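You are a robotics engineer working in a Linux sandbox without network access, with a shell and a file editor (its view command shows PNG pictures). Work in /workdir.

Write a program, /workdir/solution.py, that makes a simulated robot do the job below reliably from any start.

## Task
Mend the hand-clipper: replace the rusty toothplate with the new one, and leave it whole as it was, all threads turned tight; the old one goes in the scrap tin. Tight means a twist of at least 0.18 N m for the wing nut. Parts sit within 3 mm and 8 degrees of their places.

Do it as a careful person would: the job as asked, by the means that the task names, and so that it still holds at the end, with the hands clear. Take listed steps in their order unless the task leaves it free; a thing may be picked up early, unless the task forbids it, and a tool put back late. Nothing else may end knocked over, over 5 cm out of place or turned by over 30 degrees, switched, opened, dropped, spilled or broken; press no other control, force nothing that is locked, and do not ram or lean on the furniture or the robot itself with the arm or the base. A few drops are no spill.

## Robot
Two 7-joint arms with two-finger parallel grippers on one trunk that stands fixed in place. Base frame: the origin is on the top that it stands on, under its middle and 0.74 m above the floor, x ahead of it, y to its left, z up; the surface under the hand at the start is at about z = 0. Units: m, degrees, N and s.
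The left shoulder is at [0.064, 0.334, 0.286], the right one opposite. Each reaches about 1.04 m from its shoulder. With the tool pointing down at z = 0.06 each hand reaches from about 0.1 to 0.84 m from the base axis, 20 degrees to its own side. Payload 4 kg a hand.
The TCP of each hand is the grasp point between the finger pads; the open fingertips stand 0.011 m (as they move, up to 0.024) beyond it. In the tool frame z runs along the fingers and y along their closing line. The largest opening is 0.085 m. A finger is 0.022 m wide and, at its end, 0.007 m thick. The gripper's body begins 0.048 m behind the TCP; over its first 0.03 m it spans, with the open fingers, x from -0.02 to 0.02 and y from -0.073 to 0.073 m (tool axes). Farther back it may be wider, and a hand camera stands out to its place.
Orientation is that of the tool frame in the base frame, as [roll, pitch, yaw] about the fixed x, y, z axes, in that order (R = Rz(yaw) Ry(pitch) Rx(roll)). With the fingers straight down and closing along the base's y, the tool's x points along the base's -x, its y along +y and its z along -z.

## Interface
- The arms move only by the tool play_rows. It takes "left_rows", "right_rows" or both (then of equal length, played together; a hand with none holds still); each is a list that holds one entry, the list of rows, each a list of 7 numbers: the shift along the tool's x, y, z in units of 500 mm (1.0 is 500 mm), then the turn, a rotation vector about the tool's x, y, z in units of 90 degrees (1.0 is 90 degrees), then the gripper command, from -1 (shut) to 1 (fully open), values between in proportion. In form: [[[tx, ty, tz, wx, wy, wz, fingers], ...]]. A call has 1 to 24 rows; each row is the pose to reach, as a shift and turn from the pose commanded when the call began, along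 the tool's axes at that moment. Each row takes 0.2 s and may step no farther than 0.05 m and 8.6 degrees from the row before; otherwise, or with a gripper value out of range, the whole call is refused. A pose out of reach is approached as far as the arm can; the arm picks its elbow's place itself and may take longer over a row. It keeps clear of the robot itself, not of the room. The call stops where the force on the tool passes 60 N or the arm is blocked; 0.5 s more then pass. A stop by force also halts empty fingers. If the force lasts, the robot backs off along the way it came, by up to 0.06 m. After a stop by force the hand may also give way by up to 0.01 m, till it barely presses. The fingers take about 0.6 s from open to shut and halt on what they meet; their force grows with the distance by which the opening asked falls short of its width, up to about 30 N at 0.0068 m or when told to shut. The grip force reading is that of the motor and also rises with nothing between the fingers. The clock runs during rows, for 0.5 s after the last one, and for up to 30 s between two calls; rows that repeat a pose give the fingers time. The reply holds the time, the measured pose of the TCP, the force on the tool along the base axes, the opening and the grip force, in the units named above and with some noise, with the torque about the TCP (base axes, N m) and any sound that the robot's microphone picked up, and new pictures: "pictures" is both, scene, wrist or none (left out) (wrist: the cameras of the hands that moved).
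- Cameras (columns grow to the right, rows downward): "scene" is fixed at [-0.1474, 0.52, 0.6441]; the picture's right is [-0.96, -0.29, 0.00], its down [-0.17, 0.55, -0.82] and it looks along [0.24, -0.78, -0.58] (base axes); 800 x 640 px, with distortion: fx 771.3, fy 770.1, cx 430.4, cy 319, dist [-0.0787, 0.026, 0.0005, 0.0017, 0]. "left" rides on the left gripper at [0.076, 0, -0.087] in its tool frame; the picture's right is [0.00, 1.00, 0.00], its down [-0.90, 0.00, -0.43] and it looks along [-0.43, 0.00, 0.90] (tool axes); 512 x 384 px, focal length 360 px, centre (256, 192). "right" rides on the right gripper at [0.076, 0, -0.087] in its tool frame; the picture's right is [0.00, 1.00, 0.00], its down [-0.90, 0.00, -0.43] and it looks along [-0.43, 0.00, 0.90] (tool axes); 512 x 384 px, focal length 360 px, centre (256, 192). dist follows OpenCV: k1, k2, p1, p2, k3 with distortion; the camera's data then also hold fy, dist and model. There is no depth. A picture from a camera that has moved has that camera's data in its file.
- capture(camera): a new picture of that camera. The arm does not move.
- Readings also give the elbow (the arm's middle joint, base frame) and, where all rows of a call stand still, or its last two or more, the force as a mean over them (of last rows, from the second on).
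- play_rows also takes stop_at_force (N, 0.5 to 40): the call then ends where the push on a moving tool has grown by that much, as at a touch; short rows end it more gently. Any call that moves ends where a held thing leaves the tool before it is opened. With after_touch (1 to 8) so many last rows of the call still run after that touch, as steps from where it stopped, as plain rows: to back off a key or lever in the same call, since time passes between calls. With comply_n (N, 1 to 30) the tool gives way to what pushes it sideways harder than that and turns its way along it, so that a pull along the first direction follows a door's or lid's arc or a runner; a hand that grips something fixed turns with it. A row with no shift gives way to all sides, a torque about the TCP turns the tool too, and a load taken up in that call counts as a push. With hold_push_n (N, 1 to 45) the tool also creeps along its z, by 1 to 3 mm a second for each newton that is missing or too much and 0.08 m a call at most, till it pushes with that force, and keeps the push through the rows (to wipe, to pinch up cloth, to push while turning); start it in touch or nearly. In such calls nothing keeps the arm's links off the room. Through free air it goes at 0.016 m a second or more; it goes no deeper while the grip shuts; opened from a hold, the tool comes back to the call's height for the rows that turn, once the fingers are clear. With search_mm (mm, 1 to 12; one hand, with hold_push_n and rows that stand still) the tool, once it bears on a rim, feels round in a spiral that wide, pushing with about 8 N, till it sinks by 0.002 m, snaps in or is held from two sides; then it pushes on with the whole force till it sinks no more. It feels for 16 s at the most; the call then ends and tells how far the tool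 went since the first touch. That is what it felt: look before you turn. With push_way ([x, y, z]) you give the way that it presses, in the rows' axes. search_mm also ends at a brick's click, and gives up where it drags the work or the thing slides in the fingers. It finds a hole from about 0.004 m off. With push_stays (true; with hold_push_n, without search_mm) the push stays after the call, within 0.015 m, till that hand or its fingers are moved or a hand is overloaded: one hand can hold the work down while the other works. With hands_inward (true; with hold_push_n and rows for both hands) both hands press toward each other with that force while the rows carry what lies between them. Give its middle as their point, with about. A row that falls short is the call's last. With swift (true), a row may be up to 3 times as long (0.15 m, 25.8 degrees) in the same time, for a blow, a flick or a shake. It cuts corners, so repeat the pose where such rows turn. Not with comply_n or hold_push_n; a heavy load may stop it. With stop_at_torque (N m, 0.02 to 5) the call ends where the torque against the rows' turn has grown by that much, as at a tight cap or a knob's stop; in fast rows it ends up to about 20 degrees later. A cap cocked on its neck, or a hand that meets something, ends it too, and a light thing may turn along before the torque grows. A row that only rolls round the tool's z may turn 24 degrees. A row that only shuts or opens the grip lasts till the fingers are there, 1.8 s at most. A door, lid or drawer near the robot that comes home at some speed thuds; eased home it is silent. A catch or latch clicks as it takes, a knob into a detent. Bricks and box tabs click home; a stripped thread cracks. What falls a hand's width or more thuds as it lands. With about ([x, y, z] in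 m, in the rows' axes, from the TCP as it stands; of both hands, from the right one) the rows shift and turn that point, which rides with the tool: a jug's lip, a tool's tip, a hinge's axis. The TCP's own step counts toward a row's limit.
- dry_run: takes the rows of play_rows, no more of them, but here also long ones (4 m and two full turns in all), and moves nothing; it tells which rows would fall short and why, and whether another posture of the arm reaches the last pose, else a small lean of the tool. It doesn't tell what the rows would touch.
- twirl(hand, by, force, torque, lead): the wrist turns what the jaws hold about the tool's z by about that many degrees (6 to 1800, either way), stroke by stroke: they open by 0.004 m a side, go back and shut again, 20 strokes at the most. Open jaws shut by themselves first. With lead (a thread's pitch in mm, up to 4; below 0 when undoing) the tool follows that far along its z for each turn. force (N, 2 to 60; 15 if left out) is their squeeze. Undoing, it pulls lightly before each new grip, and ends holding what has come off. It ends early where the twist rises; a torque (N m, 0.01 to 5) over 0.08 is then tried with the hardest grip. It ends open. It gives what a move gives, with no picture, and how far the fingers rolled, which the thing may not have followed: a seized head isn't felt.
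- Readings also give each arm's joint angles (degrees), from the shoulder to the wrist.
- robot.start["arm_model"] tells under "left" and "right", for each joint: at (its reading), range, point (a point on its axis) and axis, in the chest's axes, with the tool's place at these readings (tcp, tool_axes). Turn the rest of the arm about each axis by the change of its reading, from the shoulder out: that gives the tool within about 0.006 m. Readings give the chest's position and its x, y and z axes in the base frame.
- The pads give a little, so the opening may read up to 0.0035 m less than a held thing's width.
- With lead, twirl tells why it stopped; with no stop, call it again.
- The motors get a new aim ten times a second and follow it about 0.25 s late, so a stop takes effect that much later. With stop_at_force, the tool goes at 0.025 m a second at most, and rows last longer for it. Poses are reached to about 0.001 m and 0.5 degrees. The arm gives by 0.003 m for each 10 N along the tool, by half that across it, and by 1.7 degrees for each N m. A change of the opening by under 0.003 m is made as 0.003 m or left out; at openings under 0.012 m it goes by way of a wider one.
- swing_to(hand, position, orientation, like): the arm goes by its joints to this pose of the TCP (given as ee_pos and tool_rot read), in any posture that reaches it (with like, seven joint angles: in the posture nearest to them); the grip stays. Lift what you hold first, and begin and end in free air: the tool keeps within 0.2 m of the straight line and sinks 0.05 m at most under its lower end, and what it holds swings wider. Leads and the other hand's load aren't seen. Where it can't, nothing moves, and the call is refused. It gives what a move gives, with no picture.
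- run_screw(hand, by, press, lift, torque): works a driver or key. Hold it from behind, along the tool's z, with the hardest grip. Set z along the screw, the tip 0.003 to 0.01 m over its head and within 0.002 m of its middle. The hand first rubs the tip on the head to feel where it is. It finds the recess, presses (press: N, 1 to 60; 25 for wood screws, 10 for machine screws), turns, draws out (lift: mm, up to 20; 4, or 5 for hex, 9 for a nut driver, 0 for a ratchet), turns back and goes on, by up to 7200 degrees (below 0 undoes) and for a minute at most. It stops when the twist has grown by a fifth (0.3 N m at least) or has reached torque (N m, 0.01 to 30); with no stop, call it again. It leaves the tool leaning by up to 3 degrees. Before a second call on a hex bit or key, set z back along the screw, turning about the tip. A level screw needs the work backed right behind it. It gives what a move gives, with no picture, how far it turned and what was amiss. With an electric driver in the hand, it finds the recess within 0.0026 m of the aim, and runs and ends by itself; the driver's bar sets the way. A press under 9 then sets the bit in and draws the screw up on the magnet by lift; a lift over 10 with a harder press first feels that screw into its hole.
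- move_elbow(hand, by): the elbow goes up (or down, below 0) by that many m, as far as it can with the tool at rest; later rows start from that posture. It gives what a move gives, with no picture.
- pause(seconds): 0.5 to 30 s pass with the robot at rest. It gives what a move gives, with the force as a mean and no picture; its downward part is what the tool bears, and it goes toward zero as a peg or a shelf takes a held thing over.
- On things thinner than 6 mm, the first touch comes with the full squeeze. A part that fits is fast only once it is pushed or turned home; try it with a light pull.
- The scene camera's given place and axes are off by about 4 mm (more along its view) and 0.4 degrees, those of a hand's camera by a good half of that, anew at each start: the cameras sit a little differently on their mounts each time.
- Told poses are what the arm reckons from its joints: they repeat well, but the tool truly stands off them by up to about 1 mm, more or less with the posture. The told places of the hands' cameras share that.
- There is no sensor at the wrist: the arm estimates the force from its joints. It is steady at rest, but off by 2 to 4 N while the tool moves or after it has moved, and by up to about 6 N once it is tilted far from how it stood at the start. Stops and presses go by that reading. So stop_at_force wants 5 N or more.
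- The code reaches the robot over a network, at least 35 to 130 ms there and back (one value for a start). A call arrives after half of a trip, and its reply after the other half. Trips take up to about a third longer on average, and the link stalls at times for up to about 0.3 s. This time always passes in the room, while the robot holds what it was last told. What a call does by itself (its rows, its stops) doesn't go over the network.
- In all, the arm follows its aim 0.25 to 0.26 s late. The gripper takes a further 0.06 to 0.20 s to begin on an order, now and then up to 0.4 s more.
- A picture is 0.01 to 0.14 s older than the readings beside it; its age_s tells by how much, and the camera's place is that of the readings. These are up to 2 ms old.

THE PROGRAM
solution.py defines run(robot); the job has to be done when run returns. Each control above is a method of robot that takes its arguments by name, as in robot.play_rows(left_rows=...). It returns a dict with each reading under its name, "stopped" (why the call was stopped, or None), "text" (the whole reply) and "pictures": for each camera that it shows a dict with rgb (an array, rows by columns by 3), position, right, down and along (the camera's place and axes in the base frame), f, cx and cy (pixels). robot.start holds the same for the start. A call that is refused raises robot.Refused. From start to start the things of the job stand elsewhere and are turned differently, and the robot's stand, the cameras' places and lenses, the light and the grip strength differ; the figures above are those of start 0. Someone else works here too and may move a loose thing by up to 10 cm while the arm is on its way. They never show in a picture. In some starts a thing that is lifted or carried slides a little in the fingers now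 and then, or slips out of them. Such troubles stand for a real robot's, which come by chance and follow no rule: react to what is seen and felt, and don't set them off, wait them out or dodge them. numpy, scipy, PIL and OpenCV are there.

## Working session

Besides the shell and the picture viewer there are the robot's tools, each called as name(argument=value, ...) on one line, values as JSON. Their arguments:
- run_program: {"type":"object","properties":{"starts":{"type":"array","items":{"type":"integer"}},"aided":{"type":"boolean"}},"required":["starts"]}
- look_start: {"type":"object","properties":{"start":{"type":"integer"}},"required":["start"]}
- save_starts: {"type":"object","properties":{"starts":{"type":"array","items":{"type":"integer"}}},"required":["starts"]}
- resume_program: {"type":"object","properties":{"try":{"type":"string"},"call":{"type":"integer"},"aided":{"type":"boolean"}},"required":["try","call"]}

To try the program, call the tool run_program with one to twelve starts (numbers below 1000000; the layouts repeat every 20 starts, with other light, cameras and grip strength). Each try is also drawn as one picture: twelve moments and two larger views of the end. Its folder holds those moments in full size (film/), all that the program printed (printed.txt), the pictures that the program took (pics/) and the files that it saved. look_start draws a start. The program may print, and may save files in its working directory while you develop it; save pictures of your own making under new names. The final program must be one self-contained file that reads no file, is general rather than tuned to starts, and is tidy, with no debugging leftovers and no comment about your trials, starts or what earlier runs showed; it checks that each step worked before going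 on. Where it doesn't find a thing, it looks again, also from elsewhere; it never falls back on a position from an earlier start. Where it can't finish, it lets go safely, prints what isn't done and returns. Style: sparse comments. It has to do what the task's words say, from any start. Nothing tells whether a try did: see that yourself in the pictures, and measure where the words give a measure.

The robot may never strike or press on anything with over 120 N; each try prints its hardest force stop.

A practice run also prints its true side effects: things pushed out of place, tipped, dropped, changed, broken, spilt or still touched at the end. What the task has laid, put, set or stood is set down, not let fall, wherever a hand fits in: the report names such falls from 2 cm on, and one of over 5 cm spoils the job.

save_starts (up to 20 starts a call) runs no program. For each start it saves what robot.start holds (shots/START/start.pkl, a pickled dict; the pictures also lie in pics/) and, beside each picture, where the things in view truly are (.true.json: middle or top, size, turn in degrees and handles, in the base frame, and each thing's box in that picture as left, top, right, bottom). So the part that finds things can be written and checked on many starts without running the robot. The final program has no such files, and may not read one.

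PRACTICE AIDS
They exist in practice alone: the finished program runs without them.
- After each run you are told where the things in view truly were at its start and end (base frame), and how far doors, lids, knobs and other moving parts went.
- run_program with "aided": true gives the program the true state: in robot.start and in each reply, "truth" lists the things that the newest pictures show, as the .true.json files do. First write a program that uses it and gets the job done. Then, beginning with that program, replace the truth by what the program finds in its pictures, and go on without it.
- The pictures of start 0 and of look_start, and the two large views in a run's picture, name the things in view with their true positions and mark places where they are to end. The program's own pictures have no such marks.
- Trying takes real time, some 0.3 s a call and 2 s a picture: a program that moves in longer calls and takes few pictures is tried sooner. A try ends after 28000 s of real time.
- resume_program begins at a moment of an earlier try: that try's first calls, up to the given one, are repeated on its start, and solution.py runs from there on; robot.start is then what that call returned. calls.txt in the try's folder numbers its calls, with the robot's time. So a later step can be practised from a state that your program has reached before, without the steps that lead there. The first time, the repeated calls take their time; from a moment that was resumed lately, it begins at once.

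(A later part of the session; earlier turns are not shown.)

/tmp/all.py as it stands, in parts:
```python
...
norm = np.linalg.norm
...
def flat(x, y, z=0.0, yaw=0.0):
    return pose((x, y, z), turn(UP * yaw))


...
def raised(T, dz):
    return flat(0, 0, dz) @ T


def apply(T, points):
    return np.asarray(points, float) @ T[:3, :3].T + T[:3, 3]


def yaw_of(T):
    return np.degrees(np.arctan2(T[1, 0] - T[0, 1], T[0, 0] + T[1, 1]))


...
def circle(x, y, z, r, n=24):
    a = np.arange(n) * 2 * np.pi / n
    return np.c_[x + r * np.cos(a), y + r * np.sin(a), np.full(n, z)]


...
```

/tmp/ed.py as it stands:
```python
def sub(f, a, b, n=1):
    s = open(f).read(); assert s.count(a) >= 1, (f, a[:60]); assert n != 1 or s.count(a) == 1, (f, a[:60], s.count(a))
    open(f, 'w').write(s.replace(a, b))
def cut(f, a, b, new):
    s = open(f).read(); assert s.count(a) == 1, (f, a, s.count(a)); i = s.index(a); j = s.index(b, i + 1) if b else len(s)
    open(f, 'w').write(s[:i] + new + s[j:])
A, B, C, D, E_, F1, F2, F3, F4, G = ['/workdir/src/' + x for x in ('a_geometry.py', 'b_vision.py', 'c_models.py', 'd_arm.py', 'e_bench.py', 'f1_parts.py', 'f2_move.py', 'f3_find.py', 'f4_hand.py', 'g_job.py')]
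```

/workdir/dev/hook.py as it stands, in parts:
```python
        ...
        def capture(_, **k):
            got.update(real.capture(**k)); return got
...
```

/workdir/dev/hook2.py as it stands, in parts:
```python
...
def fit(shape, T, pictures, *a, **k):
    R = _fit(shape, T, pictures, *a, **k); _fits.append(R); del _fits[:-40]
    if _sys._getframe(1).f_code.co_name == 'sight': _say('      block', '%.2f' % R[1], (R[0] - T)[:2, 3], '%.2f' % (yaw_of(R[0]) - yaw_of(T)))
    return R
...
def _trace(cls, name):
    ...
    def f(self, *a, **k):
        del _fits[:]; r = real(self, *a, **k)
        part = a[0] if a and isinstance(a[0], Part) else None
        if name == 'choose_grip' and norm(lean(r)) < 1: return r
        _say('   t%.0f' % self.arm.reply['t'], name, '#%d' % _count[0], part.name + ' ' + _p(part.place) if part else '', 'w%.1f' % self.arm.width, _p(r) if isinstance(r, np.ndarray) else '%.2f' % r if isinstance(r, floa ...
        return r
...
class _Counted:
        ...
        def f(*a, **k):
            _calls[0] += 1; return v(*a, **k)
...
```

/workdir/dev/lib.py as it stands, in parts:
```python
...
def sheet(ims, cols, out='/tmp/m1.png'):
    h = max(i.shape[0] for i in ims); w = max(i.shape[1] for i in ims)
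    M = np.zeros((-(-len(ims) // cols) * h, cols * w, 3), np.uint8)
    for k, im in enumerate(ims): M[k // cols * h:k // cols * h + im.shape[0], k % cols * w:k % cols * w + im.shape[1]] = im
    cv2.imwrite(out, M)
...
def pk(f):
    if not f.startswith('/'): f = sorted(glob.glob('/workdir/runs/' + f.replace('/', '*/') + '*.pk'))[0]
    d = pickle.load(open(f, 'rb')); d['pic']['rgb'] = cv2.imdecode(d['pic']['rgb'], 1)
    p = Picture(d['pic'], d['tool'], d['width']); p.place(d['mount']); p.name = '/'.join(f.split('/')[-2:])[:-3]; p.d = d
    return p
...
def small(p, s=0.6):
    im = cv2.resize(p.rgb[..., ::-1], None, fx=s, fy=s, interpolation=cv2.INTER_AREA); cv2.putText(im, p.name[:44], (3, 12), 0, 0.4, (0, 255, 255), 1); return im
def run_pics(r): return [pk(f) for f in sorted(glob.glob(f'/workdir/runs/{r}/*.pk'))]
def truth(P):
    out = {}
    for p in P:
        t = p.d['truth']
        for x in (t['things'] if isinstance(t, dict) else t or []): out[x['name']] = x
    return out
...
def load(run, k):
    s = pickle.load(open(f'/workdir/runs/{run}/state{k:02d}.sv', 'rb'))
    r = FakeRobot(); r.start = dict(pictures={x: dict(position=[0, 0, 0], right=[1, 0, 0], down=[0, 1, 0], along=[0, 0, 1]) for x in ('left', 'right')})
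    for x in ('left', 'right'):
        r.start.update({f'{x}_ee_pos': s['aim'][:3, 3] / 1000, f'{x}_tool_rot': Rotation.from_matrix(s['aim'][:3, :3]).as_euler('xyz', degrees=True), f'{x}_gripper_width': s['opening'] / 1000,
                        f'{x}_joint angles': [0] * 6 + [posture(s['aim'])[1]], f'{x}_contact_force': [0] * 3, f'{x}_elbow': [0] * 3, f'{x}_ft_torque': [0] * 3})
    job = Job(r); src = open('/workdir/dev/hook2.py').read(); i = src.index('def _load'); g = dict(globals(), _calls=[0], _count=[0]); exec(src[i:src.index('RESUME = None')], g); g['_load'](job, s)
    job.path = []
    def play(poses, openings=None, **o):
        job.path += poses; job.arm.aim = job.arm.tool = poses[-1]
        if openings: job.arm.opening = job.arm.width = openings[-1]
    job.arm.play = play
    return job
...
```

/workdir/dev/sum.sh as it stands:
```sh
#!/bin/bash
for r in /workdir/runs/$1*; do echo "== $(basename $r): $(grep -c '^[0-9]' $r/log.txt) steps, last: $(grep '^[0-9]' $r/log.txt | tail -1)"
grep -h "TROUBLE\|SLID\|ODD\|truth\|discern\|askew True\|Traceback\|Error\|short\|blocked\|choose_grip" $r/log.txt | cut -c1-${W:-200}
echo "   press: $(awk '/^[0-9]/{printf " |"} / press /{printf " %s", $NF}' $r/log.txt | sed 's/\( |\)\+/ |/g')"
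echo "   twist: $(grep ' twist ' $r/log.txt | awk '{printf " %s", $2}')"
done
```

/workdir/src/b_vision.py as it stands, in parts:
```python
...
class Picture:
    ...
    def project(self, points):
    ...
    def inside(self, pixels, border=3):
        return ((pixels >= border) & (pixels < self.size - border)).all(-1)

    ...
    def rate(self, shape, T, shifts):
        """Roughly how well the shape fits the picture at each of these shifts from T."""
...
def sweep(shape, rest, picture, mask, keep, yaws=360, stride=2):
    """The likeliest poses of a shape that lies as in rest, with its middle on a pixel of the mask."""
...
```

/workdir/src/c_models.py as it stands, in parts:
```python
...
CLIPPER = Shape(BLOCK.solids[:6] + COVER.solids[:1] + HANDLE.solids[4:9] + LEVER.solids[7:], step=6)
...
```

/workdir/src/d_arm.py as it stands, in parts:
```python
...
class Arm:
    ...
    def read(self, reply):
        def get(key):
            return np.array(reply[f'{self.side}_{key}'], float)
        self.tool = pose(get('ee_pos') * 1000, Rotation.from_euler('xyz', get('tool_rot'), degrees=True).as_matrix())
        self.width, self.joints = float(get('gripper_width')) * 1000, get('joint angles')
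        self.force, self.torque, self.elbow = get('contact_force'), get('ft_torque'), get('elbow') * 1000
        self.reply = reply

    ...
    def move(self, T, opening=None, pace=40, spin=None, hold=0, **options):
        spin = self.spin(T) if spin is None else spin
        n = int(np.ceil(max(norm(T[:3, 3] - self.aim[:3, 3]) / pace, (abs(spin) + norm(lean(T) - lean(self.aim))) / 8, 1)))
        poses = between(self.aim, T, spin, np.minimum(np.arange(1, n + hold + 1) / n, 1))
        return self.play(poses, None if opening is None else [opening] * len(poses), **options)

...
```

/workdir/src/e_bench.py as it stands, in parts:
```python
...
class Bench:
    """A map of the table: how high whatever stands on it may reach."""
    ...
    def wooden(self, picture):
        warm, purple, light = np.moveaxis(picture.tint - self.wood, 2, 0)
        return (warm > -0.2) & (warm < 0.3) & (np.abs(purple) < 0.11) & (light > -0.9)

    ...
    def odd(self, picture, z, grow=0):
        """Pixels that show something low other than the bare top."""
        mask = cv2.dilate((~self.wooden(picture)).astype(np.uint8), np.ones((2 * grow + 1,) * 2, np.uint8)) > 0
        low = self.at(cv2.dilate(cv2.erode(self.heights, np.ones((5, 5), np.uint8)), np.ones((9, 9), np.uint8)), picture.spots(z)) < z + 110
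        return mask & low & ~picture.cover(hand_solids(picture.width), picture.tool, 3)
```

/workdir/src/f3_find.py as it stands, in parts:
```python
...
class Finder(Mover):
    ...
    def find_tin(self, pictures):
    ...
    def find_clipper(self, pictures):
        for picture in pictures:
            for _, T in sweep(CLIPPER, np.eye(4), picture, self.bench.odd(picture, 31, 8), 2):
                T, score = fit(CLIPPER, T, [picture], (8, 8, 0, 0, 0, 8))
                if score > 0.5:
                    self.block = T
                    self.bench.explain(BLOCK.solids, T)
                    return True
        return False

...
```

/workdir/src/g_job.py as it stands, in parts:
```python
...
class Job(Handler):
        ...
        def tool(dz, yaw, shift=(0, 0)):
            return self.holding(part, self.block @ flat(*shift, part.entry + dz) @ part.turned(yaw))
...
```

```bash
cd /workdir; dev/sum.sh 030
```

```text
== 030_start46: 28 steps, last: 27 None | call 436 t 677 cpu 46
   press:  | 0.19 0.19 | 0.29 0.29 | -0.39 | -0.44 -0.44 | -0.19 |
   twist:  0.04 0.32 0.68
== 030_start47: 29 steps, last: 28 None | call 520 t 834 cpu 76
      regard #48 thumb handle still 0.28 slid 0.47 d [-0.73 -0.18  0.17] [0.28 2.69 0.45] SLID true-est [0.4 0.9 0.6] tilt 4
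   TROUBLE Slipped('it slipped out of the fingers') call 339 at (291.0 -116.7 120.6 y152.0 t179.4) olution.py", line 556, in play
   truth [('head cover', [0.29, -0.117, 0.051], 0.0, 0, [0.04, 0.062])]
      discern #61 head cover [409.01 -26.62   8.  ] 52.31825960572117 score 0.29 cpu 20 [408.26 -42.45  27.81] yaw -176 tilt 123 ([0.29, -0.117, 0.051], 0.0, 0, [0.04, 0.062])
      discern #64 head cover [ 290.57 -117.47   20.  ] 130 score 0.62 cpu 6 [ 289.69 -116.9    50.76] yaw -0 tilt 1 ([0.29, -0.117, 0.051], 0.0, 0, [0.04, 0.062])
      regard #71 washer still 0.28 slid 0.50 d [-0.55  0.02  0.7 ] [-0.01  5.83 -0.01] SLID true-est [ 1.5 -0.3  0.9] tilt 13
      regard #72 washer still 0.41 slid 0.59 d [-0.31  0.04  0.27] [ 0.02  4.23 -0.01] SLID true-est [2.5 0.5 1.7] tilt 7
   press:  | -0.12 -0.22 | -0.14 -0.24 | -0.51 | -1.15 |
   twist:  0.17 0.19 0.37 0.48 0.70
== 030_start48: 30 steps, last: 29 None | call 472 t 707 cpu 51
   t347 choose_grip #36 new toothplate (114.8 43.5 -35.0 y96.0 t0.0) w84.7 (105.7 42.5 32.1 y-174.0 t158.0)   pinch 11.6 lean [-2.31 21.88  0.  ]
   t350 choose_grip #37 new toothplate (114.4 43.6 -35.0 y96.1 t0.0) w84.7 (105.3 42.6 32.1 y-173.9 t158.0)   pinch 11.6 lean [-2.34 21.87  0.  ]
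   press:  | -0.16 -0.26 | -0.52 -0.52 | -0.32 | -0.66 -0.76 | -0.61 |
   twist:  -0.05 0.35 0.38 0.52
== 030_start51: 28 steps, last: 27 None | call 452 t 694 cpu 47
      regard #14 wing nut still 0.11 slid 0.27 d [ 0.17 -0.01  2.16] [0.02 0.37 0.01] SLID true-est [-0.2  0.5 -0.7] tilt 0
   press:  | -0.47 -0.47 | -0.37 -0.37 | -0.77 | -0.64 -0.74 | -0.95 |
   twist:  -0.09 0.29 0.56
== 030_start52: 1 steps, last: 0 find the things | call 0 t 0 cpu 0
   TROUBLE Trouble('the clipper or the tin is not to be seen') call 27 at (240.1 -119.6 400.1 y90.3 t157.9) ution.py", line 978, in survey
   press:  |
   twist: 
== 030_start61: 29 steps, last: 28 None | call 464 t 722 cpu 50
      ODD WIDTH before shut 4.0
   TROUBLE Trouble('the wing nut was not between the fingers') call 80 at (290.4 -164.0 135.6 y-89.9 t179.9) lution.py", line 1177, in shut
      regard #31 thumb handle still 0.45 slid 0.63 d [-0.11  0.21 -0.01] [ 0.2  -1.36 -0.76] SLID true-est [-1.2 -0.7  0.6] tilt 0
   press:  | -0.17 -0.07 | 0.04 -0.06 | -0.28 | -0.48 -0.48 | -0.43 |
   twist:  -0.08 0.16 0.31 0.32 0.51
```

```bash
cd /workdir; awk '/^1 /,/^3 /' runs/030_start61/log.txt | cut -c1-190; grep -n -A32 "def comes_off" /tmp/src_v2/g_job.py | head -60; cat > /tmp/a1.py <<'E'
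exec(open('/workdir/dev/lib.py').read())
P=run_pics('030_start52')
sheet([small(p,0.7) for p in P],4)
job=load('030_start51',1); job.bench=Bench(P); job.block=job.tin=None
print(job.find_clipper(P[::-1]), job.block, job.find_tin(P), job.tin)
for picture in P[::-1]:
    print([ '%.2f %.2f'%(s,fit(CLIPPER, T, [picture], (8, 8, 0, 0, 0, 8))[1])+str(T[:2,3].round()) for s, T in sweep(CLIPPER, np.eye(4), picture, job.bench.odd(picture, 31, 8), 2)])
E
python /tmp/a1.py
```

```text
1 unscrew the wing nut | call 35 t 62 cpu 28
   t78 spot #12 wing nut (289.9 -164.7 0.3 y-0.7 t0.0) w85.3 True  score 0.59
   t134 comes_off #12  w14.0 False dz 0.00 
   t144 comes_off #12  w14.0 False dz 0.00 
   t153 comes_off #12  w13.5 False dz 0.00 
   t164 comes_off #12  w13.2 False dz -0.30 
   t174 comes_off #12  w13.2 False dz 0.00 
      ODD WIDTH before shut 4.0
   TROUBLE Trouble('the wing nut was not between the fingers') call 80 at (290.4 -164.0 135.6 y-89.9 t179.9) lution.py", line 1177, in shut
      play {'stop_at_force': 20} None at [ 290.2 -164.5  135.4] goal [ 289.94 -164.72  135.  ] F [ 0.5 -0.6  0.3] tq [0.11 0.03 0.06] q7 80.8 []
2 unscrew the wing nut | call 82 t 186 cpu 29
   t191 spot #13 wing nut (289.9 -164.7 5.0 y-0.3 t0.0) w84.8 True  score 0.58
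   t208 comes_off #13  w14.0 False dz 0.30 
   t218 comes_off #13  w14.0 False dz 0.00 
   t227 comes_off #13  w14.0 True dz 0.20 
3 lay the wing nut aside | call 105 t 228 cpu 30
26:    def comes_off(self):
27-        """A light pull on the nut."""
28-        arm = self.arm
29-        T = raised(arm.aim, max(arm.tool[2, 3] - arm.aim[2, 3], 0))
30-        arm.move(raised(T, 4), hold=1)
31-        free = arm.tool[2, 3] > T[2, 3] + 2.3
32-        if not free:
33-            arm.move(T)
34-        return free
35-
36-    def regrip(self, by):
37-        back = [self.arm.aim] + rolled(self.arm.aim, by, 0, 22.5)
38-        if self.arm.play(back + back[-1:] * 2, [self.nut.opening] * (len(back) + 1) + [0]):
39-            raise Trouble('the fingers do not get round the wing nut')
40-        self.shut(self.nut)
41-
42-    def grasp_nut(self, low):
43-        """Takes the nut on the stud with the wrist in the half turn from low."""
44-        nut, arm = self.nut, self.arm
45-        self.reach_for(nut, lambda _: (low + 90 - yaw_of(self.block), 0), self.block)
46-        yaw = next(yaw for yaw in nut.yaws if (yaw_of(nut.place) + yaw - low + 10) % 360 < 180)
47-        self.approach(nut, yaw)
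48-        self.shut(nut)
49-        return yaw
50-
51-    def unscrew(self):
52-        nut, arm, low = self.nut, self.arm, self.window()
53-        yaw = self.grasp_nut(low)
54-        self.tight = False
55-        for _ in range(26):
56-            self.roll(90 - wrap(heading(arm.aim) - low - 90), PITCH)
57-            if arm.aim[2, 3] > nut.grip(0)[2, 3] + 3 and self.comes_off():
58-                nut.set(arm.tool @ inv(nut.grip(yaw)), arm)
False None True [[  0.    -1.     0.   319.39]
 [  1.     0.    -0.    54.41]
 [  0.     0.     1.     0.  ]
 [  0.     0.     0.     1.  ]]
['0.18 0.31[ 286. -184.]', '0.17 0.34[ 288. -187.]']
['0.25 0.34[ 290. -186.]', '0.22 0.34[ 291. -186.]']
['0.17 0.20[ 402. -197.]', '0.16 0.19[ 402. -269.]']
['0.16 0.24[ 290. -184.]', '0.16 0.22[ 289. -215.]']
['0.14 0.20[343.  60.]', '0.14 0.20[344.  63.]']
['0.15 0.08[395. 608.]', '0.13 0.13[353. 432.]']
['0.21 0.33[ 292. -187.]', '0.21 0.33[ 292. -187.]']
```

View /tmp/m1.png

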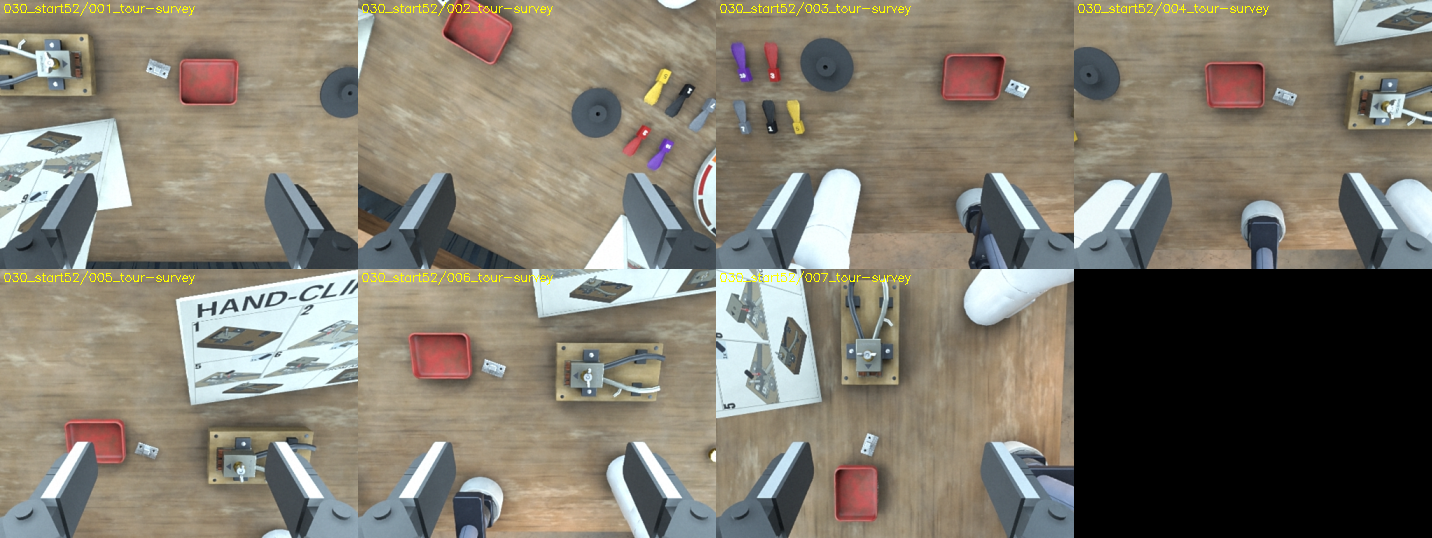

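```bash
cd /workdir; cat > /tmp/a1.py <<'E'
exec(open('/workdir/dev/lib.py').read())
for r in sorted(glob.glob('/workdir/runs/03*')+glob.glob('/workdir/runs/02[019]*')):
    P=[pk(f) for f in sorted(glob.glob(r+'/*tour-survey*.pk'))[:7]]
    if len(P)<7: continue
    b=Bench(P); tr=truth(P); c=np.array(tr['wing nut']['centre'])*1000; out=[]; t0=time.time()
    for k in (6,5,4):
        p=P[k]; mid=p.project(apply(flat(c[0],c[1]),CLIPPER.middle)).round().astype(int)
        d=ndimage.distance_transform_edt(b.wooden(p))
        ins=p.inside(mid)
        F=[fit(CLIPPER, T, [p], (8, 8, 0, 0, 0, 8)) for s, T in sweep(CLIPPER, np.eye(4), p, b.odd(p, 31, 24), 3)]
        T,s=max(F,key=lambda f:f[1])
        out.append('d%s %.2f off %.0f'%('%.0f'%d[mid[1],mid[0]] if ins else '-', s, norm(T[:2,3]-c[:2])))
    print(r[-11:], ' | '.join(out), 'cpu %.0f'%(time.time()-t0))
E
python /tmp/a1.py
```

```text
Still running in the background as job /tmp/bash_jobs.1000/07e4af7301ac (pid 6678).
```

```bash
cd /workdir; sed -n 66,82p runs/030_start61/calls.txt; for s in 46 47 48 51; do grep comes_off runs/030_start$s/log.txt | head -12 | awk '{printf "%s/%s ", $4,$7}'; echo; done; cat /tmp/bash_jobs.1000/07e4af7301ac/stdout
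```

```text
66 153.3 s play_rows
67 158.7 s play_rows
68 162.5 s play_rows
69 163.5 s play_rows
70 164.2 s play_rows
71 169.1 s play_rows
72 172.2 s play_rows
73 173.1 s play_rows
74 173.9 s play_rows
75 178.7 s play_rows
76 179.5 s play_rows
77 180.2 s play_rows
78 181.0 s play_rows
79 183.3 s play_rows
80 184.0 s play_rows
81 185.0 s play_rows
82 185.7 s play_rows
w13.3/-0.11 w13.3/-0.71 w13.3/0.00 w13.3/-0.30 w13.3/-0.40 w13.3/0.00 w13.3/-0.30 w13.3/0.10 w13.9/0.10 
w13.9/-0.08 w13.9/-0.18 w13.9/0.00 w13.9/-0.30 w13.9/-0.20 w13.9/-0.50 w13.3/0.00 w13.3/-0.50 w13.3/-0.00 w13.9/0.00 
w13.2/-0.21 w13.2/-0.41 w13.2/-0.61 w13.2/-0.71 w13.2/-0.21 w13.2/-0.41 w13.2/-0.21 w13.2/-0.81 w14.1/0.00 
w14.0/-0.13 w14.0/0.00 w13.3/0.00 w13.3/0.00 w13.3/0.00 w13.3/-0.20 w13.3/0.10 w13.3/0.10 w14.0/0.00 
```

```bash
cd /workdir; cat > solution.py <<'E'
import numpy as np
def run(robot):
    s = robot.start
    print(s['text'])
    print([(t['name'], t.get('centre'), t['yaw'], t.get('tilt'), t.get('foot_top_z')) for t in s.get('truth') or [] if 'nut' in t['name']])
    r = robot.capture(camera='left')
    print([(t['name'], t.get('centre'), t['yaw'], t.get('tilt'), t.get('foot_top_z')) for t in r.get('truth') or [] if 'nut' in t['name']])
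    r = robot.capture(camera='scene')
E

```

```text
(no output)
```

resume_program(try="030_start61", call=75, aided=true)

```text
start 61: the program ran to its end; ended at 179 s after 2 calls; force stops 0; side effects: hc nut is still touched; picture: runs/031_start61/film.png
truly, at the start (base frame, m): new toothplate middle [0.169, -0.034, 0.007], turned 75.0 degrees; thumb handle middle [0.272, -0.229, 0.044], turned 0.0 degrees; finger lever middle [0.303, -0.224, 0.047], turned 0.0 degrees; head cover middle [0.29, -0.166, 0.051], turned 0.0 degrees; brass washer middle [0.29, -0.165, 0.066], turned 0.0 degrees; wing nut middle [0.29, -0.165, 0.079], turned 0.0 degrees; rusty toothplate middle [0.29, -0.143, 0.042], turned 0.0 degrees; scrap tin top [0.292, 0.005, 0.004], turned -91.0 degrees; clipper leaflet middle [0.515, -0.161, 0.133], turned -82.0 degrees; scrap tin middle [0.292, 0.005, 0.012], turned -91.0 degrees
truly, at the end (base frame, m): new toothplate middle [0.169, -0.034, 0.007], turned 75.0 degrees; thumb handle middle [0.272, -0.229, 0.043], turned 0.0 degrees; finger lever middle [0.303, -0.224, 0.047], turned 0.0 degrees; head cover middle [0.29, -0.166, 0.051], turned 0.0 degrees; brass washer middle [0.29, -0.165, 0.066], turned 0.0 degrees; wing nut middle [0.29, -0.165, 0.084], turned 0.0 degrees; rusty toothplate middle [0.29, -0.143, 0.042], turned 0.0 degrees; scrap tin top [0.292, 0.005, 0.004], turned -91.0 degrees; scrap tin middle [0.292, 0.005, 0.012], turned -91.0 degrees; clipper leaflet middle [0.515, -0.161, 0.133], turned -82.0 degrees
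t: 178.7
left_ee_pos: [0.2901, -0.1651, 0.1084]
left_tool_rot: [179.9, -0.1, -180.0]
left_contact_force: [0.2, -0.1, 4.8]
left_mean force: [-0.2, -0.4, 2.6]
left_ft_torque: [0.05, 0.23, 0.01]
left_gripper_width: 0.004
left_gripper_force: 30.3
left_joint angles: [36.3, 57.9, -60.1, 79.8, 50.7, 71.3, 79.4]
left_elbow: [0.3501, 0.1281, 0.514]
right_ee_pos: [0.1114, -0.625, 0.3998]
right_tool_rot: [180.0, 0.0, 124.5]
right_contact_force: [2.1, 2.2, 0.0]
right_mean force: [2.17, 2.18, -0.08]
right_ft_torque: [-0.25, 0.3, 0.01]
right_gripper_width: 0.0853
right_gripper_force: 0.1
right_joint angles: [-10.2, -8.0, 61.6, 92.9, 7.0, 91.0, -163.9]
right_elbow: [0.0061, -0.3291, 0.703]
left joints allow a turn about the tool's z of: [100.0, -330.0]
chest position: [0.0002, -0.0, 0.2858]
chest axes: [[1.0, 0.0, 0.0], [0.0, 1.0, 0.0], [0.0, 0.0, 1.0]]
[('wing nut', [0.29, -0.165, 0.084], 0.0, 0, [0.074, 0.094])]
[('wing nut', [0.29, -0.165, 0.084], 0.0, 0, [0.074, 0.094])]
```

```bash
cd /workdir; cat /tmp/bash_jobs.1000/07e4af7301ac/stdout; nproc; uptime
```

```text
020_start20 d6 0.79 off 3 | d6 0.69 off 4 | d1 0.62 off 5 cpu 63
021_start22 d5 0.68 off 3 | d4 0.64 off 3 | d0 0.51 off 4 cpu 63
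021_start23 d7 0.76 off 1 | d5 0.74 off 1 | d1 0.61 off 1 cpu 44
021_start29 d2 0.72 off 2 | d0 0.73 off 2 | d2 0.60 off 2 cpu 51
021_start30 d5 0.73 off 1 | d5 0.67 off 3 | d1 0.64 off 4 cpu 50
021_start39 d5 0.69 off 1 | d2 0.65 off 1 | d0 0.61 off 2 cpu 57
029_start44 d8 0.71 off 1 | d4 0.68 off 1 | d0 0.57 off 1 cpu 42
030_start46 d8 0.72 off 3 | d6 0.71 off 3 | d1 0.59 off 3 cpu 47
030_start47 d7 0.67 off 1 | d6 0.67 off 2 | d1 0.53 off 2 cpu 53
030_start48 d7 0.71 off 2 | d6 0.64 off 2 | d2 0.53 off 3 cpu 49
030_start51 d4 0.76 off 3 | d6 0.69 off 4 | d2 0.54 off 4 cpu 45
030_start52 d6 0.34 off 29 | d5 0.35 off 29 | d2 0.19 off 113 cpu 58
030_start61 d6 0.77 off 2 | d7 0.77 off 2 | d2 0.64 off 2 cpu 50
2
 08:37:52 up  9:08,  0 users,  load average: 0.05, 0.54, 0.70
```

```bash
cd /workdir; cat > /tmp/a1.py <<'E'
exec(open('/workdir/dev/lib.py').read())
P=run_pics('030_start52'); b=Bench(P); T=flat(290,-215); ims=[]
for k in (6,5):
    p=P[k]; m=b.odd(p,31,8); mid=p.project(apply(T,CLIPPER.middle)).round().astype(int)
    print(m[mid[1],mid[0]], p.rate(CLIPPER,T,np.zeros((1,3))), fit(CLIPPER,T,[p],(8,8,0,0,0,8))[1])
    im=p.rgb[...,::-1].copy(); im[m]=im[m]//2+np.uint8((0,120,0)); cv2.circle(im,tuple(map(int,mid)),3,(0,0,255),-1); ims.append(im)
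h=b.heights; im=cv2.applyColorMap(np.clip(h*255/300,0,255).astype(np.uint8),cv2.COLORMAP_JET); im[h==0]=255; ims.append(im[::-1,::-1].copy())
sheet(ims,3)
E
python /tmp/a1.py
```

```text
False [0.46] 0.7023586720565106
False [0.44] 0.6835842943368636
```

View /tmp/m1.png

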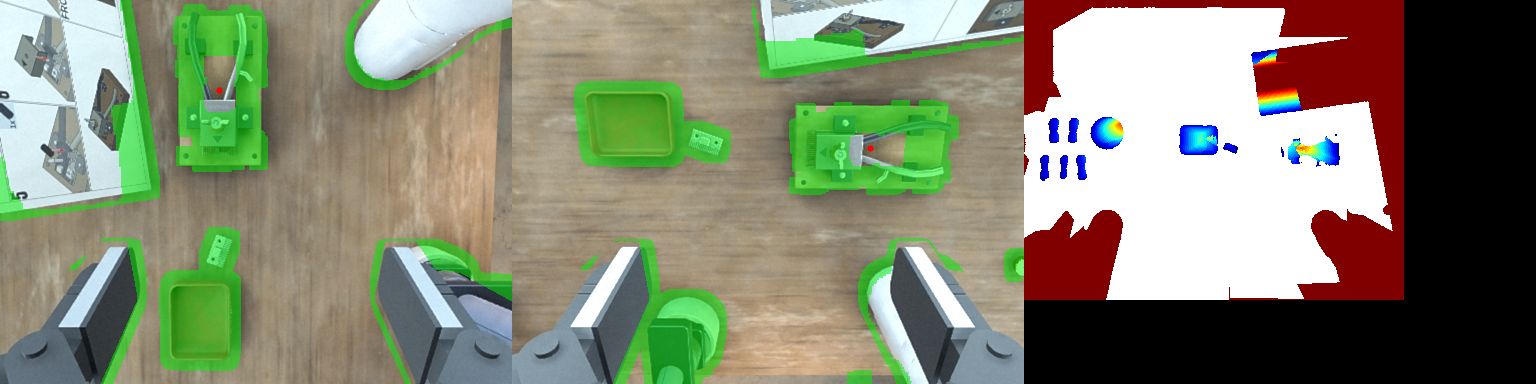

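```bash
cd /workdir; cat > /tmp/e.py <<'E'
exec(open('/tmp/ed.py').read())
sub(F3,"            for _, T in sweep(CLIPPER, np.eye(4), picture, self.bench.odd(picture, 31, 8), 2):\n",
'''            mask = cv2.morphologyEx(self.bench.odd(picture, 31, 12).astype(np.uint8), cv2.MORPH_CLOSE, np.ones((61, 61), np.uint8))
            for _, T in sweep(CLIPPER, np.eye(4), picture, ndimage.binary_fill_holes(mask), 3):
''')
cut(G,"        arm = self.arm\n        T = raised(arm.aim, max(arm.tool[2, 3] - arm.aim[2, 3], 0))","        if not free:",'''        arm, T = self.arm, self.arm.aim
        z = max(arm.tool[2, 3], T[2, 3])
        arm.move(raised(T, z + 4 - T[2, 3]), hold=1)
        free = arm.tool[2, 3] > z + 2.3
''')
sub('/workdir/dev/hook2.py',"'dz %.2f' % (self.arm.tool[2, 3] - self.arm.aim[2, 3])","'dz %.2f aim %.1f' % (self.arm.tool[2, 3] - self.arm.aim[2, 3], self.arm.aim[2, 3])")
E
python /tmp/e.py
cat > /tmp/a1.py <<'E'
exec(open('/workdir/dev/lib.py').read())
job=load('030_start51',1)
for r in sorted(glob.glob('/workdir/runs/030_start52')+glob.glob('/workdir/runs/021_start2[29]')):
    P=[pk(f) for f in sorted(glob.glob(r+'/*tour-survey*.pk'))[:7]]
    job.bench=Bench(P); t0=time.time(); job.block=None
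    print(job.find_clipper(P[::-1]), job.block[:2,3], yaw_of(job.block), time.time()-t0)
E
python /tmp/a1.py; dev/build.sh -
```

```text
True [139.71 -68.18] -0.08144936838054721 22.297428607940674
True [252.77 -52.86] 45.16565684900819 14.661907196044922
True [ 289.09 -214.54] -0.01720943607127931 14.794920444488525
```

run_program(starts=[52,53,54,55,57,38,42,49], aided=true)

```text
start 52: the program ran to its end; ended at 745 s after 489 calls; force stops 0; side effects: none; picture: runs/032_start52/film.png
truly, at the start (base frame, m): new toothplate middle [0.294, -0.041, 0.007], turned 70.0 degrees; thumb handle middle [0.272, -0.279, 0.044], turned 0.0 degrees; finger lever middle [0.303, -0.274, 0.047], turned 0.0 degrees; head cover middle [0.29, -0.216, 0.051], turned 0.0 degrees; brass washer middle [0.29, -0.215, 0.066], turned 0.0 degrees; wing nut middle [0.29, -0.215, 0.079], turned 0.0 degrees; scrap tin top [0.32, 0.055, 0.004], turned -90.0 degrees; clipper leaflet middle [0.516, -0.324, 0.133], turned -82.0 degrees; scrap tin middle [0.32, 0.055, 0.012], turned -90.0 degrees
truly, at the end (base frame, m): thumb handle middle [0.272, -0.28, 0.044], turned 0.0 degrees; finger lever middle [0.303, -0.274, 0.047], turned -1.0 degrees; head cover middle [0.29, -0.216, 0.051], turned 0.0 degrees; brass washer middle [0.29, -0.215, 0.065], turned -3.0 degrees; wing nut middle [0.29, -0.215, 0.079], turned 90.0 degrees; rusty toothplate middle [0.316, 0.055, 0.011], turned 0.0 degrees; scrap tin top [0.32, 0.055, 0.004], turned -90.0 degrees; clipper leaflet middle [0.516, -0.324, 0.133], turned -82.0 degrees; scrap tin middle [0.32, 0.055, 0.012], turned -90.0 degrees; brass thumb nut middle [0.11, -0.515, 0.007], turned -89.0 degrees
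pick up the thumb handle: the thumb handle is not where it was
The clipper is mended.
steps 32

start 53: the program ran to its end; ended at 717 s after 437 calls; force stops 0; side effects: none; picture: runs/032_start53/film.png
truly, at the start (base frame, m): new toothplate middle [0.148, -0.063, 0.007], turned -156.0 degrees; thumb handle middle [0.272, -0.229, 0.044], turned 0.0 degrees; finger lever middle [0.303, -0.224, 0.047], turned 0.0 degrees; head cover middle [0.29, -0.166, 0.051], turned 0.0 degrees; brass washer middle [0.29, -0.165, 0.066], turned 0.0 degrees; wing nut middle [0.29, -0.165, 0.079], turned 0.0 degrees; rusty toothplate middle [0.29, -0.143, 0.042], turned 0.0 degrees; scrap tin top [0.258, 0.106, 0.004], turned 92.0 degrees; clipper leaflet middle [0.51, -0.105, 0.133], turned -94.0 degrees; scrap tin middle [0.258, 0.106, 0.012], turned 92.0 degrees
truly, at the end (base frame, m): new toothplate middle [0.29, -0.143, 0.042], turned -1.0 degrees; thumb handle middle [0.273, -0.229, 0.044], turned 1.0 degrees; finger lever middle [0.303, -0.223, 0.047], turned -1.0 degrees; head cover middle [0.29, -0.166, 0.051], turned 0.0 degrees; brass washer middle [0.291, -0.165, 0.065], turned -1.0 degrees; wing nut middle [0.29, -0.165, 0.079], turned 96.0 degrees; rusty toothplate middle [0.257, 0.105, 0.011], turned 0.0 degrees; scrap tin top [0.258, 0.106, 0.004], turned 92.0 degrees; clipper leaflet middle [0.51, -0.105, 0.133], turned -94.0 degrees; scrap tin middle [0.258, 0.106, 0.012], turned 92.0 degrees
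The clipper is mended.
steps 28

start 54: the program ran to its end; ended at 917 s after 563 calls; force stops 0; side effects: none; picture: runs/032_start54/film.png
truly, at the start (base frame, m): new toothplate middle [0.175, -0.148, 0.007], turned 138.0 degrees; thumb handle middle [0.272, -0.229, 0.044], turned 0.0 degrees; finger lever middle [0.303, -0.224, 0.047], turned 0.0 degrees; coil spring middle [0.29, -0.185, 0.05], turned 0.0 degrees; head cover middle [0.29, -0.166, 0.051], turned 0.0 degrees; brass washer middle [0.29, -0.165, 0.066], turned 0.0 degrees; wing nut middle [0.29, -0.165, 0.079], turned 0.0 degrees; scrap tin top [0.296, -0.04, 0.004], turned -89.0 degrees; clipper leaflet middle [0.512, -0.259, 0.133], turned -75.0 degrees; scrap tin middle [0.296, -0.04, 0.012], turned -89.0 degrees
truly, at the end (base frame, m): thumb handle middle [0.272, -0.23, 0.044], turned 0.0 degrees; finger lever middle [0.303, -0.224, 0.047], turned 0.0 degrees; coil spring middle [0.291, -0.185, 0.05], turned -1.0 degrees; head cover middle [0.291, -0.166, 0.051], turned 0.0 degrees; brass washer middle [0.291, -0.165, 0.065], turned -6.0 degrees; wing nut middle [0.29, -0.165, 0.079], turned 96.0 degrees; rusty toothplate middle [0.297, -0.041, 0.011], turned 0.0 degrees; scrap tin top [0.296, -0.04, 0.004], turned -89.0 degrees; scrap tin middle [0.296, -0.04, 0.012], turned -89.0 degrees; clipper leaflet middle [0.512, -0.259, 0.133], turned -75.0 degrees; brass thumb nut middle [0.11, -0.465, 0.007], turned -89.0 degrees
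   SLIP at [ 289.9 -164.8   94.3] t 268.4
take off the head cover: it slipped out of the fingers
   SLIP at [ 267.1 -263.3  121.7] t 370.8
lay the finger lever aside: it slipped out of the fingers
The clipper is mended.
steps 38

start 55: the program ran to its end; ended at 731 s after 468 calls; force stops 0; side effects: none; picture: runs/032_start55/film.png
truly, at the start (base frame, m): new toothplate middle [0.065, -0.181, 0.007], turned -29.0 degrees; thumb handle middle [0.222, -0.279, 0.044], turned 0.0 degrees; finger lever middle [0.253, -0.274, 0.047], turned 0.0 degrees; head cover middle [0.24, -0.216, 0.051], turned 0.0 degrees; brass washer middle [0.24, -0.215, 0.066], turned 0.0 degrees; wing nut middle [0.24, -0.215, 0.079], turned 0.0 degrees; rusty toothplate middle [0.24, -0.193, 0.042], turned 0.0 degrees; scrap tin top [0.27, 0.055, 0.004], turned -90.0 degrees; clipper leaflet middle [0.421, -0.243, 0.133], turned -94.0 degrees; scrap tin middle [0.27, 0.055, 0.012], turned -90.0 degrees
truly, at the end (base frame, m): new toothplate middle [0.24, -0.193, 0.042], turned 0.0 degrees; thumb handle middle [0.222, -0.28, 0.044], turned 0.0 degrees; finger lever middle [0.253, -0.275, 0.047], turned -1.0 degrees; head cover middle [0.239, -0.216, 0.051], turned -1.0 degrees; brass washer middle [0.24, -0.215, 0.065], turned -2.0 degrees; wing nut middle [0.24, -0.215, 0.079], turned 4.0 degrees; rusty toothplate middle [0.269, 0.054, 0.011], turned 0.0 degrees; scrap tin top [0.27, 0.055, 0.004], turned -90.0 degrees; clipper leaflet middle [0.421, -0.243, 0.133], turned -94.0 degrees; scrap tin middle [0.27, 0.055, 0.012], turned -90.0 degrees
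The clipper is mended.
steps 28

start 57: the program ran to its end; ended at 880 s after 573 calls; force stops 0; side effects: none; picture: runs/032_start57/film.png
truly, at the start (base frame, m): new toothplate middle [0.127, -0.225, 0.007], turned 157.0 degrees; thumb handle middle [0.222, -0.229, 0.044], turned 0.0 degrees; finger lever middle [0.253, -0.224, 0.047], turned 0.0 degrees; head cover middle [0.24, -0.166, 0.051], turned 0.0 degrees; brass washer middle [0.24, -0.165, 0.066], turned 0.0 degrees; wing nut middle [0.24, -0.165, 0.079], turned 0.0 degrees; rusty toothplate middle [0.24, -0.143, 0.042], turned 0.0 degrees; scrap tin top [0.22, 0.104, 0.004], turned 20.0 degrees; clipper leaflet middle [0.429, -0.283, 0.133], turned -90.0 degrees
truly, at the end (base frame, m): new toothplate middle [0.24, -0.143, 0.042], turned 0.0 degrees; thumb handle middle [0.223, -0.23, 0.043], turned 0.0 degrees; finger lever middle [0.253, -0.224, 0.047], turned 0.0 degrees; head cover middle [0.24, -0.166, 0.051], turned 0.0 degrees; brass washer middle [0.24, -0.165, 0.066], turned 21.0 degrees; wing nut middle [0.24, -0.165, 0.085], turned 105.0 degrees; rusty toothplate middle [0.22, 0.103, 0.011], turned 0.0 degrees; scrap tin top [0.22, 0.104, 0.004], turned 20.0 degrees; clipper leaflet middle [0.429, -0.283, 0.133], turned -90.0 degrees; scrap tin middle [0.22, 0.104, 0.012], turned 20.0 degrees; brass thumb nut middle [0.06, -0.465, 0.007], turned -89.0 degrees
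he arm can: row 3 (row 3: the arm would meet the robot's body; short by 0.0 m and 6.0 degrees)"]
tighten the wing nut: the fingers do not get round the wing nut
    short [ 240.3 -165.8  142.6] t 676.1 ["left hand out of reach, approached as far as the arm can: row 1 (row 1: the arm would meet the robot's body; short by 0.024 m and 0.0 degrees)"]
    short [ 239.6 -164.7  102.5] t 723.2 ["left hand out of reach, approached as far as the arm can: row 3 (row 3: the arm would meet the robot's body; short by 0.0 m and 5.0 degrees)"]
tighten the wing nut: the fingers do not get round the wing nut
    short [ 239.8 -164.8  105.2] t 725.3 ["left hand out of reach, approached as far as the arm can: row 2 (row 2: the arm would meet the robot's body; short by 0.007 m and 0.0 degrees)"]
    short [ 239.7 -164.7  105.1] t 727.0 ["left hand out of reach, approached as far as the arm can: row 1 (row 1: the arm would meet the robot's body; short by 0.032 m and 0.0 degrees)"]
    short [ 240.7 -165.3  102.4] t 771.9 ["left hand out of reach, approached as far as the arm can: row 3 (row 3: the arm would meet the robot's body; short by 0.0 m and 8.0 degrees)"]
tighten the wing nut: the fingers do not get round the wing nut
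    short [ 240.9 -164.1  361.9] t 781.1 ['left hand out of reach, approached as far as the arm can: row 2 (row 2: joint 6, 7 at its end (1 is at the shoulder); short by 0.005 m and 0.0 degrees)']
    short [ 240.2 -165.4  102.8] t 828.7 ["left hand out of reach, approached as far as the arm can: row 3 (row 3: the arm would meet the robot's body; short by 0.0 m and 4.0 degrees)"]
tighten the wing nut: the fingers do not get round the wing nut
    short [ 240.2 -165.   104.4] t 830.8 ["left hand out of reach, approached as far as the arm can: row 2 (row 2: the arm would meet the robot's body; short by 0.007 m and 0.0 degrees)"]
    short [ 240.2 -165.   104.3] t 832.5 ["left hand out of reach, approached as far as the arm can: row 1 (row 1: the arm would meet the robot's body; short by 0.032 m and 0.0 degrees)"]
    short [ 240.1 -164.9  101.3] t 877.4 ["left hand out of reach, approached as far as the arm can: row 3 (row 3: the arm would meet the robot's body; short by 0.0 m and 5.0 degrees)"]
tighten the wing nut: the fingers do not get round the wing nut
    short [ 240.3 -165.5  108.6] t 879.6 ["left hand out of reach, approached as far as the arm can: row 3 (row 3: the arm would meet the robot's body; short by 0.008 m and 0.0 degrees)"]
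stopped at 31

start 38: the program ran to its end; ended at 713 s after 467 calls; force stops 0; side effects: none; picture: runs/032_start38/film.png
truly, at the start (base frame, m): new toothplate middle [0.122, 0.06, 0.007], turned -51.0 degrees; thumb handle middle [0.222, -0.179, 0.044], turned 0.0 degrees; finger lever middle [0.253, -0.174, 0.047], turned 0.0 degrees; head cover middle [0.24, -0.116, 0.051], turned 0.0 degrees; brass washer middle [0.24, -0.115, 0.066], turned 0.0 degrees; wing nut middle [0.24, -0.115, 0.079], turned 0.0 degrees; rusty toothplate middle [0.24, -0.093, 0.042], turned 0.0 degrees; scrap tin top [0.312, 0.003, 0.004], turned -83.0 degrees; clipper leaflet middle [0.529, -0.204, 0.133], turned -96.0 degrees; scrap tin middle [0.312, 0.003, 0.012], turned -83.0 degrees
truly, at the end (base frame, m): new toothplate middle [0.24, -0.093, 0.042], turned 0.0 degrees; thumb handle middle [0.222, -0.18, 0.044], turned 0.0 degrees; finger lever middle [0.252, -0.174, 0.047], turned 0.0 degrees; head cover middle [0.24, -0.116, 0.051], turned 0.0 degrees; brass washer middle [0.241, -0.116, 0.065], turned -13.0 degrees; wing nut middle [0.24, -0.115, 0.079], turned 93.0 degrees; rusty toothplate middle [0.311, 0.008, 0.011], turned 0.0 degrees; scrap tin top [0.312, 0.003, 0.004], turned -83.0 degrees; scrap tin middle [0.312, 0.003, 0.012], turned -83.0 degrees; clipper leaflet middle [0.529, -0.204, 0.133], turned -96.0 degrees
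The clipper is mended.
steps 30

start 42: the program ran to its end; ended at 772 s after 488 calls; force stops 0; side effects: none; picture: runs/032_start42/film.png
truly, at the start (base frame, m): new toothplate middle [0.06, 0.217, 0.007], turned 164.0 degrees; thumb handle middle [0.122, -0.129, 0.044], turned 0.0 degrees; finger lever middle [0.153, -0.124, 0.047], turned 0.0 degrees; head cover middle [0.14, -0.066, 0.051], turned 0.0 degrees; brass washer middle [0.14, -0.065, 0.066], turned 0.0 degrees; wing nut middle [0.14, -0.065, 0.079], turned 0.0 degrees; rusty toothplate middle [0.14, -0.043, 0.042], turned 0.0 degrees; scrap tin top [0.189, 0.138, 0.004], turned -82.0 degrees; clipper leaflet middle [0.308, -0.239, 0.133], turned -91.0 degrees; scrap tin middle [0.189, 0.138, 0.012], turned -82.0 degrees
truly, at the end (base frame, m): new toothplate middle [0.14, -0.043, 0.042], turned 1.0 degrees; thumb handle middle [0.122, -0.129, 0.044], turned 0.0 degrees; finger lever middle [0.152, -0.123, 0.047], turned 0.0 degrees; head cover middle [0.139, -0.066, 0.051], turned 0.0 degrees; brass washer middle [0.139, -0.065, 0.065], turned 27.0 degrees; wing nut middle [0.14, -0.065, 0.079], turned -64.0 degrees; rusty toothplate middle [0.19, 0.14, 0.011], turned 0.0 degrees; scrap tin top [0.189, 0.138, 0.004], turned -82.0 degrees; clipper leaflet middle [0.308, -0.239, 0.133], turned -91.0 degrees; scrap tin middle [0.189, 0.138, 0.012], turned -82.0 degrees; brass thumb nut middle [-0.04, -0.365, 0.007], turned -89.0 degrees
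The clipper is mended.
steps 30

start 49: the program ran to its end; ended at 685 s after 456 calls; force stops 0; side effects: none; picture: runs/032_start49/film.png
truly, at the start (base frame, m): new toothplate middle [0.072, -0.059, 0.007], turned 75.0 degrees; thumb handle middle [0.284, -0.111, 0.044], turned 45.0 degrees; finger lever middle [0.302, -0.085, 0.047], turned 45.0 degrees; head cover middle [0.252, -0.054, 0.051], turned 45.0 degrees; brass washer middle [0.251, -0.053, 0.066], turned 45.0 degrees; wing nut middle [0.251, -0.053, 0.079], turned 45.0 degrees; rusty toothplate middle [0.236, -0.038, 0.042], turned 45.0 degrees; scrap tin top [0.221, 0.073, 0.004], turned -10.0 degrees; clipper leaflet middle [0.462, 0.129, 0.133], turned -42.0 degrees; scrap tin middle [0.221, 0.073, 0.012], turned -10.0 degrees; brass thumb nut middle [0.336, -0.392, 0.007], turned -44.0 degrees
truly, at the end (base frame, m): new toothplate middle [0.235, -0.037, 0.042], turned 45.0 degrees; thumb handle middle [0.284, -0.112, 0.044], turned 45.0 degrees; finger lever middle [0.301, -0.085, 0.047], turned 45.0 degrees; head cover middle [0.252, -0.054, 0.051], turned 45.0 degrees; brass washer middle [0.252, -0.054, 0.065], turned 48.0 degrees; wing nut middle [0.251, -0.053, 0.079], turned -44.0 degrees; rusty toothplate middle [0.223, 0.072, 0.011], turned 65.0 degrees; scrap tin top [0.221, 0.072, 0.004], turned -10.0 degrees; scrap tin middle [0.221, 0.072, 0.012], turned -10.0 degrees; clipper leaflet middle [0.462, 0.129, 0.133], turned -42.0 degrees; brass thumb nut middle [0.336, -0.392, 0.007], turned -44.0 degrees
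The clipper is mended.
steps 30
```

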